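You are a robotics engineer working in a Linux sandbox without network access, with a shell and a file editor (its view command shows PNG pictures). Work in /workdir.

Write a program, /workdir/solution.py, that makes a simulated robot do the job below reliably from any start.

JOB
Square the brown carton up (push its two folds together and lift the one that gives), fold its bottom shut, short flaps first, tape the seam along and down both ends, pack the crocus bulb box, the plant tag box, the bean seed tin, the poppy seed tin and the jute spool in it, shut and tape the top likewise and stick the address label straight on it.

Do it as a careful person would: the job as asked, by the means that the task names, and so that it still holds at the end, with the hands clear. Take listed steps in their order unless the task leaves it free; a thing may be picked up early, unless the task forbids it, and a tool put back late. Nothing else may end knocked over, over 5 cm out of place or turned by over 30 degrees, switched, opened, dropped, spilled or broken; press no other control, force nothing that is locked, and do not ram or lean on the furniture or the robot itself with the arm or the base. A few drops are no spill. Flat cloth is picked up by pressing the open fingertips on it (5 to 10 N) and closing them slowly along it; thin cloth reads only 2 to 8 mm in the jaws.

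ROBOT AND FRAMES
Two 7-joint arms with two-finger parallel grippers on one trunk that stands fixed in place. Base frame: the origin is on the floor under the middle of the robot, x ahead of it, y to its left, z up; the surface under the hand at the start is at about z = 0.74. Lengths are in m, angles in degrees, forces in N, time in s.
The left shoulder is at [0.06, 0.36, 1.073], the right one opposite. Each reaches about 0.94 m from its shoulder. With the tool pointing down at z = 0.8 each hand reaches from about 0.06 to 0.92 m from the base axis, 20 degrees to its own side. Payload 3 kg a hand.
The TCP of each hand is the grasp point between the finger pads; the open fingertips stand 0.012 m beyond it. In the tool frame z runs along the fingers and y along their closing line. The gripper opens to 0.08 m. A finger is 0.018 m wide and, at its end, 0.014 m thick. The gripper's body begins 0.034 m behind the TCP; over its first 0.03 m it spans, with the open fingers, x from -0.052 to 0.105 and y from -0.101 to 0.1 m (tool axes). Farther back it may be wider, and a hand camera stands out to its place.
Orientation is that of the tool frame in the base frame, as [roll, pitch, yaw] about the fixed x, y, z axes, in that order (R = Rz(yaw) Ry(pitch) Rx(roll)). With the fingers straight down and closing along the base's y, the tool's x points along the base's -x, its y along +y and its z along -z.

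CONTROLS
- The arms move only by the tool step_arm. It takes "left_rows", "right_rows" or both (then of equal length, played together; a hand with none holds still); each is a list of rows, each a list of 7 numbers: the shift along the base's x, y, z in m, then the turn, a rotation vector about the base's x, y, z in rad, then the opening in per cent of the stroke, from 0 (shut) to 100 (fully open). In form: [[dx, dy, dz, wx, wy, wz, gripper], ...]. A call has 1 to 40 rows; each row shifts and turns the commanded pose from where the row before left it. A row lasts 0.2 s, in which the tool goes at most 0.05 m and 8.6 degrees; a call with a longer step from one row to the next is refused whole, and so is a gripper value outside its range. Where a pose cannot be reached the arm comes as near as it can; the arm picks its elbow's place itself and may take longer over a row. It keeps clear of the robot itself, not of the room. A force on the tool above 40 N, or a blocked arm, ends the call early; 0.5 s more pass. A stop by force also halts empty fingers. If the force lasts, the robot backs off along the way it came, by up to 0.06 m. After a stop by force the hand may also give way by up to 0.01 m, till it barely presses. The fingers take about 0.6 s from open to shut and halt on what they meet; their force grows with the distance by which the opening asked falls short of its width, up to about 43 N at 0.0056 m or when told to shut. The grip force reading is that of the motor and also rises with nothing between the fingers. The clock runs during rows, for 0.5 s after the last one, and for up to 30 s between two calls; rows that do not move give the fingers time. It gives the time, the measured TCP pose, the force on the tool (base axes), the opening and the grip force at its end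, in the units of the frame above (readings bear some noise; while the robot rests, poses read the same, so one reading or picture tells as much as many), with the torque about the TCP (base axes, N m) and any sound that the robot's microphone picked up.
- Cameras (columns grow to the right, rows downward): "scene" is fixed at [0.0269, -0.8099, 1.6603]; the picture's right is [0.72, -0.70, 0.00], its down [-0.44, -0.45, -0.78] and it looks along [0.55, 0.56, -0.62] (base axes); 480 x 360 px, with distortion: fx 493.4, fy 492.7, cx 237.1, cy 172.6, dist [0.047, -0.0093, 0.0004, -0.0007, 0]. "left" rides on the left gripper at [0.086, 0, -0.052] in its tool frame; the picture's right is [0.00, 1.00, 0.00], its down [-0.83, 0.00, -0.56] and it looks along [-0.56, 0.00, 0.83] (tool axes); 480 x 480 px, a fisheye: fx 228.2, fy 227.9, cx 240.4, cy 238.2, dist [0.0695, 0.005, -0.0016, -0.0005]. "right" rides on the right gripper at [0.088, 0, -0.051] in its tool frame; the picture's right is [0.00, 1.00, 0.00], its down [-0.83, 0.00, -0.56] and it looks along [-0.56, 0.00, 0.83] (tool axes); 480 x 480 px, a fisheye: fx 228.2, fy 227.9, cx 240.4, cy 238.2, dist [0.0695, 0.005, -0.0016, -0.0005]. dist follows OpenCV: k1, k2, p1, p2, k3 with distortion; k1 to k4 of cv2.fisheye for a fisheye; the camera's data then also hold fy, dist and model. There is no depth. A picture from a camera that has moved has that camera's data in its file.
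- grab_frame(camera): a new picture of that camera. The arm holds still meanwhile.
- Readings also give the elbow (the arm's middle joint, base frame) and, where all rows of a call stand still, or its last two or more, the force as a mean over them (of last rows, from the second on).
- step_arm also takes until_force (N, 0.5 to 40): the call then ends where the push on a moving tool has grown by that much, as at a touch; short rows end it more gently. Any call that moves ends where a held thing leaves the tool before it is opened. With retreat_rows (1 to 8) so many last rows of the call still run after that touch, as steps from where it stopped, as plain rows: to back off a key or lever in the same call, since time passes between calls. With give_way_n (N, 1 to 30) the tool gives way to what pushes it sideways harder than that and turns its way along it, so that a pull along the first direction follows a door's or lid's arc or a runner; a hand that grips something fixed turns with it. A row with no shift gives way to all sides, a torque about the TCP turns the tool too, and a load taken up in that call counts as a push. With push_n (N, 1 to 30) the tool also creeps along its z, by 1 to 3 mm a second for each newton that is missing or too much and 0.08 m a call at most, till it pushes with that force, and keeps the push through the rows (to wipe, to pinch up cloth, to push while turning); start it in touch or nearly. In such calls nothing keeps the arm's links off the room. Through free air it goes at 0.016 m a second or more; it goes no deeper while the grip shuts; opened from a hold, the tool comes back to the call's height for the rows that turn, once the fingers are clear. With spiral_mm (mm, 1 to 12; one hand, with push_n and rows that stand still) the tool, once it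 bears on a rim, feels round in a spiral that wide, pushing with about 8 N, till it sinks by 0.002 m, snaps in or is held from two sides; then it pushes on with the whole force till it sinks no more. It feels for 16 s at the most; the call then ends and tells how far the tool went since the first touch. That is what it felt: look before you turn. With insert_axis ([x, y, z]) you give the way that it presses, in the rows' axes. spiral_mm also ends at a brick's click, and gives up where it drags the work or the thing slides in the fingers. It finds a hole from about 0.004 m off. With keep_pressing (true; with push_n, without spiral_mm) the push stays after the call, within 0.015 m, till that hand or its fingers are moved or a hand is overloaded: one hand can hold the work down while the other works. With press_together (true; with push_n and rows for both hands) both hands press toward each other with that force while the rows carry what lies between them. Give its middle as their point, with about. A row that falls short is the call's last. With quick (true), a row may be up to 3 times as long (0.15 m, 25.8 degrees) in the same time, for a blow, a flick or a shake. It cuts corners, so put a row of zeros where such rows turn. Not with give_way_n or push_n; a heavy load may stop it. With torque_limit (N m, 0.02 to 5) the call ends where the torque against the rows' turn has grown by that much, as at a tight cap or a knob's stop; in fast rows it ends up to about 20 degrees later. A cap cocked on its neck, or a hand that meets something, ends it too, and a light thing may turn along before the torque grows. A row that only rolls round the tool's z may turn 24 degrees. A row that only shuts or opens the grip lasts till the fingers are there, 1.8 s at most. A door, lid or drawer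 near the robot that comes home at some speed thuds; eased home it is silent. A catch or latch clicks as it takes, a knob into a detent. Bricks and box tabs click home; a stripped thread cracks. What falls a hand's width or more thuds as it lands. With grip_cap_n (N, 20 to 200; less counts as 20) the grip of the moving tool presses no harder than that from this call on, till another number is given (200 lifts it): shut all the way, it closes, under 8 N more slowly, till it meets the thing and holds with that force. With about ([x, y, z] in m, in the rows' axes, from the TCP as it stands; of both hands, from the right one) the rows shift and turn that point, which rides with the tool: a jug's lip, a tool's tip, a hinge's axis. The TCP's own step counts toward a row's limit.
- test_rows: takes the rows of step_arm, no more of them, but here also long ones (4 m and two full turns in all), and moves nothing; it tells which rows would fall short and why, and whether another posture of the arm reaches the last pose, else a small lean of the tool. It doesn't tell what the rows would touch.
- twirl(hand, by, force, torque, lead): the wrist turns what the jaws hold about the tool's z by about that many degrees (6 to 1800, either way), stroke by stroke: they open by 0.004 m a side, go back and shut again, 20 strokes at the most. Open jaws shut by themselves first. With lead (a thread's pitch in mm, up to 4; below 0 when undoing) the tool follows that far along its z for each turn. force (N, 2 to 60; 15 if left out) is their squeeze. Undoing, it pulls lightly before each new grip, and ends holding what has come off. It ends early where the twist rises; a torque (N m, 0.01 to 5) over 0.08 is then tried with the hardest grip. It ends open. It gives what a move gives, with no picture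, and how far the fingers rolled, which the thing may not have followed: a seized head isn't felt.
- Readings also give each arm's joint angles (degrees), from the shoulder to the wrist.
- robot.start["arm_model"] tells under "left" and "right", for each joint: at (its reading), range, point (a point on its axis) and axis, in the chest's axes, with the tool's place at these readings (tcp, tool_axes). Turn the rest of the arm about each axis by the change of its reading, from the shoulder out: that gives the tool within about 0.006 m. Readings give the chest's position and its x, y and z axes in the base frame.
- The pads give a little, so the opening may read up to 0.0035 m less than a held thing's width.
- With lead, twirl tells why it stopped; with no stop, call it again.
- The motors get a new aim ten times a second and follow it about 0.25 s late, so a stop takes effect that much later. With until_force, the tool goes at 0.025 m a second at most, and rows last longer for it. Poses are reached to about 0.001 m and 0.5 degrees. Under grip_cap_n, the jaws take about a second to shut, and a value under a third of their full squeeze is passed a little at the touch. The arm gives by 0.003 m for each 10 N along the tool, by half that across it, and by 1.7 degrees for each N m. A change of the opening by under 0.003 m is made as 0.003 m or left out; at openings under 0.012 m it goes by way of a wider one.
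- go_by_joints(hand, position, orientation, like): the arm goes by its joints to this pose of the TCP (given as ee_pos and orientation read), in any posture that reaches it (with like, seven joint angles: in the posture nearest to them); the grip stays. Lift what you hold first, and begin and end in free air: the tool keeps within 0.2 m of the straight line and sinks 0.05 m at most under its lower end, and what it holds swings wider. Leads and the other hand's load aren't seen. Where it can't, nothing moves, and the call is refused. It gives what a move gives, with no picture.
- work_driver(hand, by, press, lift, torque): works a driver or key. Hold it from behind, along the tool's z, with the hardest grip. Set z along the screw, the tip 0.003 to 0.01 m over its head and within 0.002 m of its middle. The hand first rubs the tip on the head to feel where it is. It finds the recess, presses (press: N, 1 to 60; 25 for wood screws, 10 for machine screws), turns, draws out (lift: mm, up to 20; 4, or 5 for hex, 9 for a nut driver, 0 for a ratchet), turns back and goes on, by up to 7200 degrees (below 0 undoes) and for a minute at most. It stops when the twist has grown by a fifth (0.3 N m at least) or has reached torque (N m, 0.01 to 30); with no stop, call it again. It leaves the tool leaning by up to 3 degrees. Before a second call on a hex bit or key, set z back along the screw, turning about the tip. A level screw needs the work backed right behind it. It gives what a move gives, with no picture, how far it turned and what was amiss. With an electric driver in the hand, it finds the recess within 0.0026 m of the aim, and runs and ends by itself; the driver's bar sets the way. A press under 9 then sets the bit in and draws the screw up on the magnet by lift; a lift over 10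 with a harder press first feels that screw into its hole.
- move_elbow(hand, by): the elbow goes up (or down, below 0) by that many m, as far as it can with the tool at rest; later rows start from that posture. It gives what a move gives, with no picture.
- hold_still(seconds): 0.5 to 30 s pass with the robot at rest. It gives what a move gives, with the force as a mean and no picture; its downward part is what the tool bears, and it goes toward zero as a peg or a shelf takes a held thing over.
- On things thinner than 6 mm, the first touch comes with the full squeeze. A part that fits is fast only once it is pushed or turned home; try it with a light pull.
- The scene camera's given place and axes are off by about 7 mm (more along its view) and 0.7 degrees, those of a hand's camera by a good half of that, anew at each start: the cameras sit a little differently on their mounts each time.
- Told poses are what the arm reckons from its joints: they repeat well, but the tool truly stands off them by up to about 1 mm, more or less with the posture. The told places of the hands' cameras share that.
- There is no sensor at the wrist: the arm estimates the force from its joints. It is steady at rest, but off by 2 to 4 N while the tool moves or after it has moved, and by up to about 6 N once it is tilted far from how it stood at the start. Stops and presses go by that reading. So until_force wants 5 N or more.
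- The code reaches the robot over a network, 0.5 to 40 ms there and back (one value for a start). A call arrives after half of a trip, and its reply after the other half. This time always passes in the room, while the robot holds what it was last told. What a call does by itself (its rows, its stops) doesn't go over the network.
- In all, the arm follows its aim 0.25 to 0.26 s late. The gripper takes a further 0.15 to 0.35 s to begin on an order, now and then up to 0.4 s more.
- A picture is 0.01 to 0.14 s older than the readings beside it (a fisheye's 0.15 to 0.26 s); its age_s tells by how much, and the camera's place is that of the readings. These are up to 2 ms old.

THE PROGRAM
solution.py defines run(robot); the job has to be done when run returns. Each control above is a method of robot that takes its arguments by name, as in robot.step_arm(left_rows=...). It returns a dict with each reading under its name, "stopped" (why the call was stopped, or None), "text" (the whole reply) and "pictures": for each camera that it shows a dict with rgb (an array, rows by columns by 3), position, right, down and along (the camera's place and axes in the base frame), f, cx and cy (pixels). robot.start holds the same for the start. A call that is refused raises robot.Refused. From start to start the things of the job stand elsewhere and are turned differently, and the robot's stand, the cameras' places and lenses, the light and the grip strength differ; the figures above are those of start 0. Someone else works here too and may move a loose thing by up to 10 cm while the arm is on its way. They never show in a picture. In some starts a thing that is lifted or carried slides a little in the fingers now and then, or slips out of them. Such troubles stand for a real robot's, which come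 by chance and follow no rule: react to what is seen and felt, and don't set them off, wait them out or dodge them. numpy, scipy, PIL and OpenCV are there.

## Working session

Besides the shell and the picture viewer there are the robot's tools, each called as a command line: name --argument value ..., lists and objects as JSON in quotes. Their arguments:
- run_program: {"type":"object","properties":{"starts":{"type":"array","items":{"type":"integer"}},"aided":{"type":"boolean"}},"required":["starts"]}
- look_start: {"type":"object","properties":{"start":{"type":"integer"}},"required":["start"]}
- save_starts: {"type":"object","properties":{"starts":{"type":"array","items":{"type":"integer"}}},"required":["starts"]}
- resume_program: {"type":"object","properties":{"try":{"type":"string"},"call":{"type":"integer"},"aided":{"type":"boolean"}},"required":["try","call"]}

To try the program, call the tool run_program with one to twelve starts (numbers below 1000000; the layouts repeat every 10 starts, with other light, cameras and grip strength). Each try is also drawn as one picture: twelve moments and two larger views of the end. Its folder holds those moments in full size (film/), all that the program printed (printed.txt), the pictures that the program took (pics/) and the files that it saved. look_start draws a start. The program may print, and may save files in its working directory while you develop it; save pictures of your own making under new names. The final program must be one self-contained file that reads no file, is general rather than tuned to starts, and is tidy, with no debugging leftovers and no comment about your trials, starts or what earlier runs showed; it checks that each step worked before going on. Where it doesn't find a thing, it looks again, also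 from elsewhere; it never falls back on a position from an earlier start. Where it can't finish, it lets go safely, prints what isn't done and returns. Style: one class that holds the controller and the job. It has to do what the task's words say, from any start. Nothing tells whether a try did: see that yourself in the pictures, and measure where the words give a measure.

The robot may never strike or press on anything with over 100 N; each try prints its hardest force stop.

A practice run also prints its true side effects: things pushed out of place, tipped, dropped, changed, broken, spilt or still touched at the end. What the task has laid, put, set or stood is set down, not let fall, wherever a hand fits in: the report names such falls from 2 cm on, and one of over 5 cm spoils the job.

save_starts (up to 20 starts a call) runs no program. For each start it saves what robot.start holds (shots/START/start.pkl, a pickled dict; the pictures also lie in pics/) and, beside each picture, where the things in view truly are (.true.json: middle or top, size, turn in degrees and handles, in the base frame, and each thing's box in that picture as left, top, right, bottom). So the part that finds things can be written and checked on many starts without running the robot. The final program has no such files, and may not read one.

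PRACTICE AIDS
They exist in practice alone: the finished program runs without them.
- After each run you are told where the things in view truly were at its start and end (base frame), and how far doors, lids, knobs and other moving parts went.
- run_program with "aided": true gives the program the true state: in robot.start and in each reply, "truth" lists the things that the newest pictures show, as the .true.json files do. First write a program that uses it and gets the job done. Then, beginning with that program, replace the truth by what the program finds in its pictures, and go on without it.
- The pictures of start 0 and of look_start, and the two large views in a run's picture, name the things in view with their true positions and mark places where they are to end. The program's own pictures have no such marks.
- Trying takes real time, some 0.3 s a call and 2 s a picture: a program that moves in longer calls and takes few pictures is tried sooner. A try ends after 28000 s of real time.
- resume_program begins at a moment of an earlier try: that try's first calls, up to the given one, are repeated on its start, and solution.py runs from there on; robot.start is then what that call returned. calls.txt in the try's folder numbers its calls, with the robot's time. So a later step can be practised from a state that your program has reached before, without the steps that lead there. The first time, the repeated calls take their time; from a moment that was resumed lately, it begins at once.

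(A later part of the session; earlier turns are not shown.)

View /workdir/v/m.png

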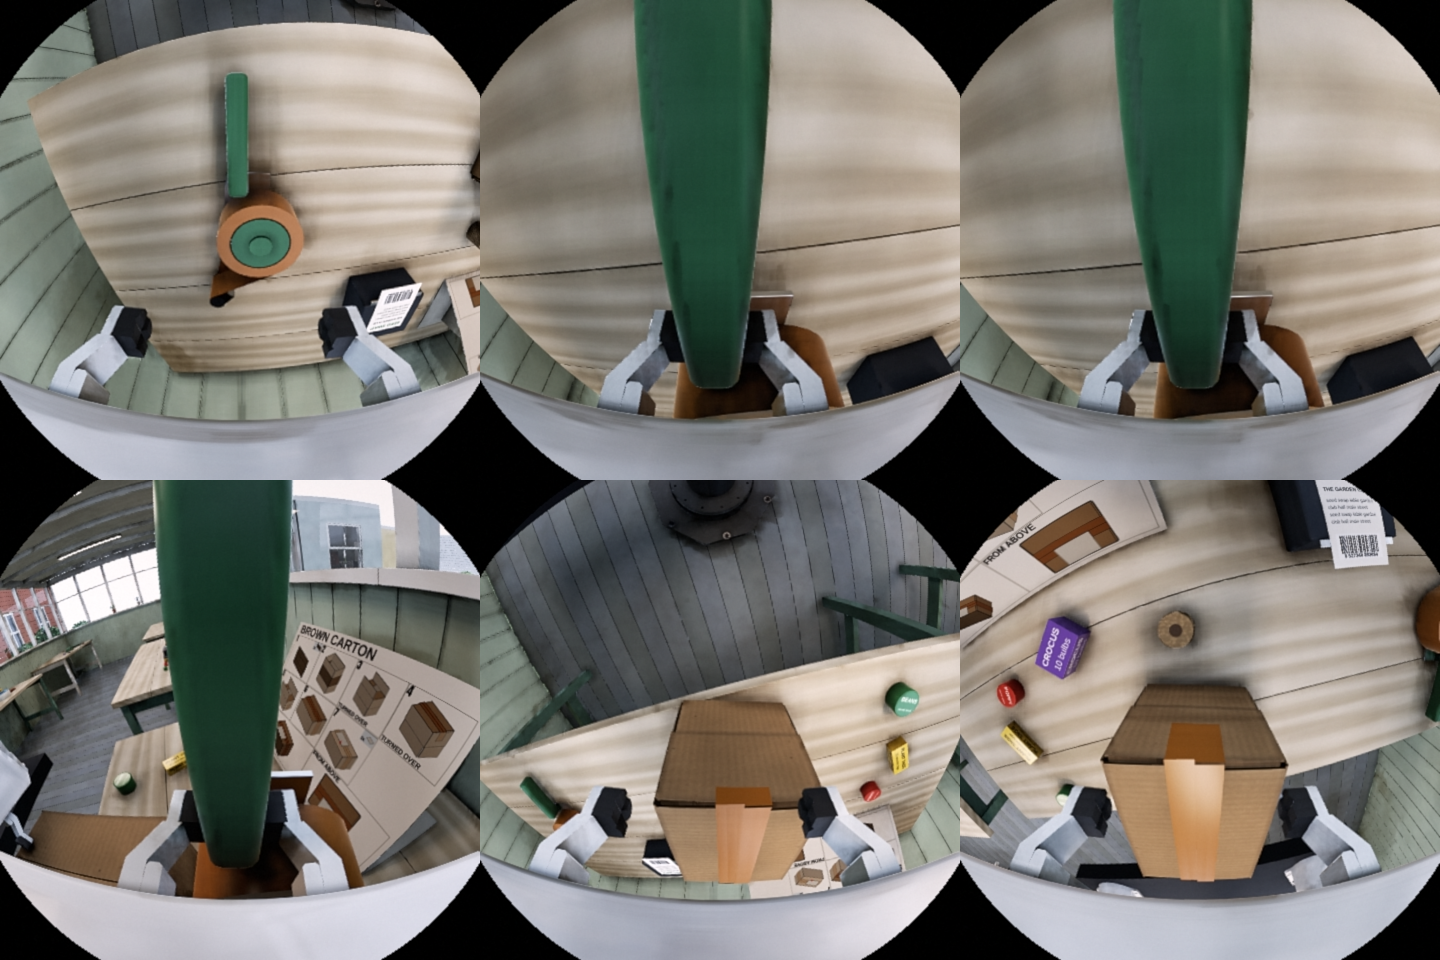

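```bash
cd /workdir; wc -l src/*.py dev/*.py
```

```text
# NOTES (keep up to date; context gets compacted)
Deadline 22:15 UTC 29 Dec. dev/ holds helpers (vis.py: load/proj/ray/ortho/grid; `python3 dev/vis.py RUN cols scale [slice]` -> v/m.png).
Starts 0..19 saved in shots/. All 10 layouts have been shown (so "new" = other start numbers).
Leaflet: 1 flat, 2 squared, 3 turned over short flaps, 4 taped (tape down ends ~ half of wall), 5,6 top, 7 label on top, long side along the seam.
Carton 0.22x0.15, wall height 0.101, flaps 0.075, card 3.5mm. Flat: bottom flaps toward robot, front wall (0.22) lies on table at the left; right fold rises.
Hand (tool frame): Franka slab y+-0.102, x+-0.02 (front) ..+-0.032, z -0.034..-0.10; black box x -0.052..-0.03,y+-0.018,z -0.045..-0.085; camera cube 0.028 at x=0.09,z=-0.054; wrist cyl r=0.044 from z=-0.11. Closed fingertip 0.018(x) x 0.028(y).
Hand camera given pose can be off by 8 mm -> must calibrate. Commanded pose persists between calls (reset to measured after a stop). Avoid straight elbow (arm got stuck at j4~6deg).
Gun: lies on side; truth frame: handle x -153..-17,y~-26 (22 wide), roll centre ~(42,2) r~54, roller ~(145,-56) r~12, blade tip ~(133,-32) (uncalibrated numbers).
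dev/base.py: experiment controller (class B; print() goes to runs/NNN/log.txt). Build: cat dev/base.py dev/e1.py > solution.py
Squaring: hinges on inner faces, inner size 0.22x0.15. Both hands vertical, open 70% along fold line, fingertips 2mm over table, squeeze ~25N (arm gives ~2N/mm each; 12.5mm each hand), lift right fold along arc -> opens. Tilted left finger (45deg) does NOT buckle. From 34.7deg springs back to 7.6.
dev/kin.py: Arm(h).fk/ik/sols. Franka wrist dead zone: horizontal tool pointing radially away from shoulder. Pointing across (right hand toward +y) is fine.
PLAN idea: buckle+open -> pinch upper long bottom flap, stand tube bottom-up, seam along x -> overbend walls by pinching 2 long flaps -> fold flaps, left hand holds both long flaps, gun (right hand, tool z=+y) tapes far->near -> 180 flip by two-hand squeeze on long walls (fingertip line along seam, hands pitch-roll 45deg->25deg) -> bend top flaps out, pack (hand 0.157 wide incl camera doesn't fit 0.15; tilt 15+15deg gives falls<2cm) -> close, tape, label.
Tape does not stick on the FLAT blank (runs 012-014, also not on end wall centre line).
NO time creep seen (run 018; run 017 was propped by finger). Wall springback lying: max 34.7->7.6, 79.6->25.5, 109->46.8. Forces 1-3 N after buckle. Opening to 79 w left tilt 26 works (015), to 109 by lifting left side (016, end state call 38).
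  255 src/a_head.py
  107 src/c_motion.py
   39 src/d_see.py
  540 src/e_job.py
  136 dev/aid.py
   86 dev/base.py
    4 dev/conf.py
   41 dev/e1.py
   44 dev/exp.py
   16 dev/k1.py
   46 dev/kin.py
   24 dev/lay.py
   42 dev/lib.py
   12 dev/mk.py
   65 dev/vis.py
 1457 total
```

```bash
cd /workdir; cat src/a_head.py src/c_motion.py
```

```text
"""Square up, tape, pack and label a carton with two arms.

Lengths are in metres and angles in degrees. A pose is (position, rotation, opening in per cent);
a stop is a dict from hand to pose. The carton's seam points away from the robot while it is
worked on, so its short flaps are called near and far, and its long flaps left and right.
"""
import itertools
from types import SimpleNamespace

import cv2
import numpy as np
from scipy.optimize import least_squares
from scipy.spatial.transform import Rotation

LEFT, RIGHT = "left", "right"
SIDE = {LEFT: 1, RIGHT: -1}
AHEAD, ACROSS, UP = np.eye(3)
DOWN = np.diag([-1.0, 1.0, -1.0])

# The robot.
SHOULDER = {LEFT: np.array([0.06, 0.36, 1.073]), RIGHT: np.array([0.06, -0.36, 1.073])}
WRIST_BACK, WRIST_ASIDE, ARM_REACH = 0.207, 0.088, 0.706
PLAIN_POSTURE = {LEFT: [10, 10, 4, 105, 0, 70, 14], RIGHT: [-12, 10, 2, 105, 0, 70, -10]}
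TIP, HALF_FINGER, STROKE = 0.012, 0.009, 0.08
BODY = 0.034                                    # from the grasp point back to the gripper's body
HAND_BOXES = [((-0.03, -0.102, -0.10), (0.03, 0.102, -BODY)),
              ((-0.052, -0.018, -0.085), (-0.03, 0.018, -0.045)),
              ((0.074, -0.016, -0.07), (0.106, 0.016, -0.038)),
              ((-0.055, -0.055, -0.26), (0.055, 0.055, -0.11))]

# The things.
TABLE = 0.74
LONG, WIDE, WALL, FLAP, CARD = 0.22, 0.15, 0.101, 0.075, 0.0035
HALF_TUBE = WALL / 2 + FLAP
FLAPS = ("right", "far", "left", "near")
FOLDING_YAW, TAPING_YAW = -38.0, -16.0          # headings at which the arms keep clear of each other
LYING, UPRIGHT, ON_END = "lying", "upright", "on end"
GOODS = {"crocus bulb box": (0.070, 0.050, 0.040), "plant tag box": (0.085, 0.036, 0.024),
         "bean seed tin": (0.050, 0.050, 0.032), "poppy seed tin": (0.044, 0.044, 0.028),
         "jute spool": (0.044, 0.044, 0.040)}
LABEL_LONG, LABEL_WIDE, LABEL_HEIGHT = 0.114, 0.076, 0.075
GUN_GRIP_HEIGHT = 0.031
ROLLER = np.array([-0.185, -0.0325, 0.002])     # the gun's roller, in the frame of the hand on it


def sind(angle):
    return np.sin(np.radians(angle))


def cosd(angle):
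    return np.cos(np.radians(angle))


def unit(vector):
    return np.asarray(vector, float) / np.linalg.norm(vector)


def wrap(angle, period=360):
    return (angle + period / 2) % period - period / 2


def steps(first, last, size):
    """Even steps of at most that size from first (left out) to last."""
    return np.linspace(first, last, int(np.ceil(abs(last - first) / size + 1e-9)) + 1)[1:]


def about(axis, angle):
    return Rotation.from_rotvec(np.asarray(axis) * np.radians(angle)).as_matrix()


def altered(thing, **changes):
    return SimpleNamespace(**{**vars(thing), **changes})


def axes(thing):
    """The thing's place on the table, its heading, and the direction to the left of that."""
    along = np.array([cosd(thing.yaw), sind(thing.yaw), 0.0])
    return np.array([thing.x, thing.y, TABLE]), along, np.cross(UP, along)


def blend(first, last, share):
    """The first thing, moved and bent that share of the way to the last."""
    keys = [key for key in ("x", "y", "yaw", "shear", *FLAPS) if key in vars(first)]
    return altered(first, **{key: (1 - share) * getattr(first, key) + share * getattr(last, key)
                             for key in keys})


def pointing(fingers, camera):
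    """The rotation of a hand whose fingers point one way and whose camera stands out another."""
    z = unit(fingers)
    x = unit(camera - z * (camera @ z))
    return np.column_stack([x, np.cross(z, x), z])


def leaning(toward, lean, camera):
    """The rotation of a hand that points down and leans toward a level direction."""
    return pointing(-UP * cosd(lean) - toward * sind(lean), camera)


def tips_at(point, turn, opening):
    return point - TIP * turn[:, 2], turn, opening


def tips_on(point, normal, turn, opening):
    """The pose in which an edge of the fingertips touches a face at that point."""
    return tips_at(point + normal * HALF_FINGER * abs(turn[:, 0] @ normal), turn, opening)


def shifted(stop, by=0.0, opening=None):
    return {hand: (place + by, turn, jaw if opening is None else opening)
            for hand, (place, turn, jaw) in stop.items()}


def drawn_back(stop, by):
    return {hand: (place - turn[:, 2] * by, turn, jaw) for hand, (place, turn, jaw) in stop.items()}


def lean_and_spin(hand, turn):
    """Splits a rotation into a lean from the vertical and a spin within the wrist's range."""
    axis = np.cross(-UP, turn[:, 2])
    lean = axis / max(np.linalg.norm(axis), 1e-9) * np.arccos(np.clip(-turn[2, 2], -1, 1))
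    rest = Rotation.from_rotvec(-lean).as_matrix() @ turn @ DOWN
    middle = -50 * SIDE[hand]
    return lean, middle + wrap(np.degrees(np.arctan2(rest[1, 0], rest[0, 0])) - middle)


def in_reach(hand, place, turn):
    arm = place - WRIST_BACK * turn[:, 2] - SHOULDER[hand]
    along = arm @ turn[:, 2]
    spin = lean_and_spin(hand, turn)[1] * -SIDE[hand]
    return (np.hypot(along, np.sqrt(arm @ arm - along ** 2) - WRIST_ASIDE) < ARM_REACH
            and -60 <= spin <= 200)


def block(middle, *edges):
    """The corners of a block with these three edges."""
    return middle + np.array(list(itertools.product((-0.5, 0.5), repeat=3))) @ np.array(edges)


def drum(middle, axis, radius):
    """Points on the rims of a cylinder; the axis is as long as the cylinder."""
    first = unit(np.cross(axis, axis[[1, 2, 0]] * (1, 2, 3) + 1e-3))
    angles = np.arange(0, 360, 20)[:, None]
    rim = radius * (first * cosd(angles) + np.cross(unit(axis), first) * sind(angles))
    return middle + np.vstack([rim + axis / 2, rim - axis / 2])


def filled(low, high, spacing=0.012):
    """A grid of points that fills a box."""
    lines = [np.linspace(a, b, int((b - a) / spacing) + 2) for a, b in zip(low, high)]
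    return np.stack(np.meshgrid(*lines), -1).reshape(-1, 3)


def hinges(carton):
    """For each flap, in the tube's own frame: the middle of its wall, its outward normal, and
    the way along the wall."""
    slant = np.array([cosd(carton.shear), sind(carton.shear), 0.0])
    walls = {"left": (slant * WIDE / 2, ACROSS, AHEAD * LONG),
             "far": (AHEAD * LONG / 2, np.cross(slant, UP), slant * WIDE)}
    walls["right"], walls["near"] = ((-middle, -out, way) for middle, out, way in walls.values())
    return {name: (middle + out * CARD / 2, out, way) for name, (middle, out, way) in walls.items()}


def hinge_height(name):
    return WALL / 2 - (CARD if name in ("near", "far") else 0.0)


def flap_axes(out, angle, up=UP):
    """The way along a flap from its hinge, and its outer normal; 0 is upright and 90 is shut."""
    return up * cosd(angle) - out * sind(angle), out * cosd(angle) + up * sind(angle)


def carton_middle(carton):
    """The middle of the walls of an upright carton."""
    return axes(carton)[0] + UP * ((WALL + CARD) / 2 if carton.taped else HALF_TUBE)


def carton_top(carton):
    return carton_middle(carton) + UP * (WALL + CARD) / 2


def flap_hinge(carton, name):
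    """The middle of an upper flap's hinge on an upright carton, and its wall's outward normal."""
    middle, out, _ = hinges(carton)[name]
    turn = about(UP, carton.yaw)
    return carton_middle(carton) + turn @ middle + UP * hinge_height(name), turn @ out


def carton_parts(carton):
    """The corners of the twelve panels."""
    panels = []
    for name, (middle, out, way) in hinges(carton).items():
        panels.append(block(middle, way, UP * WALL, out * CARD))
        for up, angle in ((UP, getattr(carton, name)), (-UP, 90 * carton.taped)):
            along, normal = flap_axes(out, angle, up)
            panels.append(block(middle + up * hinge_height(name) + along * FLAP / 2,
                                way, along * FLAP, normal * CARD))
    tipped = {UPRIGHT: np.eye(3), LYING: about(AHEAD, 90), ON_END: about(ACROSS, -90)}
    panels = np.array(panels) @ (about(UP, carton.yaw) @ tipped[carton.stance]).T
    return list(panels + axes(carton)[0] - UP * panels[::3 if carton.stance != UPRIGHT else 1, :, 2].min())


def good_parts(good):
    foot, along, left = axes(good)
    edges = np.array([along, left, UP]) * np.array(good.size)[:, None]
    middle = foot + edges[2] / 2
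    if good.axis is None:
        return [block(middle, *edges)]
    return [drum(middle, edges[good.axis], good.size[1] / 2)]


def gun_parts(gun):
    """Handle, tape roll and roller arm of the tape gun, whose place is that of the grip on it."""
    foot, along, left = axes(gun)
    middle = foot + UP * (GUN_GRIP_HEIGHT - 0.002)
    return [block(middle - along * 0.05, along * 0.135, left * 0.022, UP * 0.03),
            drum(middle + along * 0.078 + left * 0.026, UP * 0.052, 0.054),
            block(middle + along * 0.165 - left * 0.015, along * 0.07, left * 0.06, UP * 0.056)]


def feeder_parts(label):
    foot, along, left = axes(label)
    return [block(foot + along * 0.026 + UP * LABEL_HEIGHT / 2, along * 0.118, left * 0.12,
                  UP * LABEL_HEIGHT),
            block(foot + UP * LABEL_HEIGHT, along * LABEL_LONG, left * LABEL_WIDE, UP * 0.001)]


def relief(parts, margin):
    """A function that counts the points lying under the top of a part or within a margin of it."""
    cell, corner = 0.004, np.array([0.2, -1.0])
    heights = np.full((300, 450), TABLE, np.float32)
    for part in sorted(parts, key=lambda part: part[:, 2].max()):
        outline = np.round((part[:, 1::-1] - corner[::-1]) / cell).astype(np.int32)
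        cv2.fillConvexPoly(heights, cv2.convexHull(outline), float(part[:, 2].max() + 0.004))
    size = 2 * round(margin / cell) + 1
    heights = cv2.dilate(heights, cv2.getStructuringElement(cv2.MORPH_ELLIPSE, (size, size)))

    def hits(points):
        index = np.round((points[:, :2] - corner) / cell).astype(int)
        index = np.clip(index, 0, np.array(heights.shape) - 1)
        return int(np.sum(points[:, 2] < heights[index[:, 0], index[:, 1]]))
    return hits


HAND_POINTS = np.vstack([filled(*box) for box in HAND_BOXES])


def hand_points(pose):
    place, turn, opening = pose
    gap = opening / 200 * STROKE
    finger = np.vstack([filled((-HALF_FINGER, gap, -0.012), (HALF_FINGER, gap + 0.014, TIP), 0.008),
                        filled((-HALF_FINGER, gap, -BODY), (HALF_FINGER, gap + 0.034, -0.016))])
    return place + np.vstack([HAND_POINTS, finger, finger * (1, -1, 1)]) @ turn.T


class Packer:
    """Drives both arms through the job."""

    def __init__(self, robot):
        self.robot = robot
        self.reply = robot.start
        self.aim = {hand: (*self.measured(hand), 100) for hand in SIDE}
        self.mounts = {hand: np.zeros(6) for hand in SIDE}
        self.table_edge = self.place = self.carton = self.gun = self.gun_home = self.label = None
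        self.stage = 0
        self.goods = {}
        self.spots = {"near": [], "far": [], "left": [], "right": []}

    # ---------------------------------------------------------------- moving

    def measured(self, hand):
        turn = Rotation.from_euler("xyz", self.reply[hand + "_orientation"], degrees=True)
        return np.array(self.reply[hand + "_ee_pos"]), turn.as_matrix()

    def width(self, hand):
        return self.reply[hand + "_grip_width"]

    def force(self, hand):
        return np.array(self.reply[hand + "_contact_force"])

    def here(self, *hands):
        return {hand: self.aim[hand] for hand in hands}

    def move(self, *stops, speed=0.04, turning=7.0, **options):
        """Goes straight from stop to stop, at so many metres and degrees a row. Tells whether a
        touch that was asked for ended it early, and raises RuntimeError if anything else did."""
        aim, rows = dict(self.aim), []
        hands = sorted({hand for stop in stops for hand in stop})
        for stop in stops:
            goal = {**aim, **stop}
            ways = {hand: np.r_[goal[hand][0] - aim[hand][0],
                                Rotation.from_matrix(goal[hand][1] @ aim[hand][1].T).as_rotvec()]
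                    for hand in hands}
            count = max(max(np.linalg.norm(way[:3]) / speed,
                            np.degrees(np.linalg.norm(way[3:])) / turning) for way in ways.values())
            count = max(1, int(np.ceil(count - 1e-6)))
            rows += [{hand: [*map(float, ways[hand] / count), float(goal[hand][2])]
                      for hand in hands}] * count
            aim = goal
        for first in range(0, len(rows), 40):
            batch = rows[first:first + 40]
            self.reply = self.robot.step_arm(
                **{hand + "_rows": [row[hand] for row in batch] for hand in hands}, **options)
            stopped = self.reply["stopped"]
            if stopped or "out of reach" in self.reply["text"]:
                for hand in hands:
                    self.aim[hand] = (*self.measured(hand), batch[0][hand][6])
                if stopped and "until_force" in options:
                    return True
                raise RuntimeError(f"a move ended early ({stopped or 'out of reach'})")
        self.aim = aim
        return False

    def grip(self, opening, *hands, **options):
        self.move(shifted(self.here(*hands), opening=opening), **options)

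    def wait(self, seconds):
        self.reply = self.robot.hold_still(seconds=seconds)

    def unwind(self, hand):
        """Brings an arm whose elbow has swung far out back to its plain posture."""
        joints = self.reply[hand + "_joint angles"]
        if abs(joints[2]) < 50 and abs(joints[4]) < 80:
            return
        self.travel(self.raised(self.here(hand), 0.35))
        place = self.parked(hand)[hand][0] + UP * 0.05
        self.reply = self.robot.go_by_joints(hand=hand, position=place.tolist(),
                                             orientation=[180, 0, 180], like=PLAIN_POSTURE[hand])
        self.aim[hand] = (place, DOWN, self.aim[hand][2])

    def travel(self, *stops, speed=0.045):
        """Moves through free air, turning each wrist the way round that its range allows."""
        path, aim = [], dict(self.aim)
        for stop in stops:
            ends = {hand: [(pose[0], *lean_and_spin(hand, pose[1])) for pose in (aim[hand], goal)]
                    for hand, goal in stop.items()}
            count = max(max(np.linalg.norm(b[0] - a[0]) / speed,
                            (np.degrees(np.linalg.norm(b[1] - a[1])) + abs(b[2] - a[2])) / 8)
                        for a, b in ends.values())
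            for share in steps(0, 1, 1 / max(count, 1)):
                path.append({})
                for hand, (a, b) in ends.items():
                    place, lean, spin = (p + share * (q - p) for p, q in zip(a, b))
                    turn = Rotation.from_rotvec(lean).as_matrix() @ about(UP, spin) @ DOWN
                    path[-1][hand] = (place, turn, stop[hand][2])
            aim.update(stop)
        self.move(*path, speed=speed, turning=8.3)

    def raised(self, stop, height):
        """The stop with each hand lifted to at least that height over the table."""
        return {hand: (place + UP * max(0.0, TABLE + height - place[2]), turn, jaw)
                for hand, (place, turn, jaw) in stop.items()}

    def hop(self, stop, height, speed=0.045):
        """Travels to a stop by way of that height over the table."""
        self.travel(self.raised(self.here(*stop), height), self.raised(stop, height), stop,
                    speed=speed)

    def parked(self, hand):
        """A pose out of the other hand's way, from which the camera sees its side of the table."""
        return {hand: (np.array([0.64, -0.12 + 0.34 * SIDE[hand], TABLE + 0.32]), DOWN, 100)}
```

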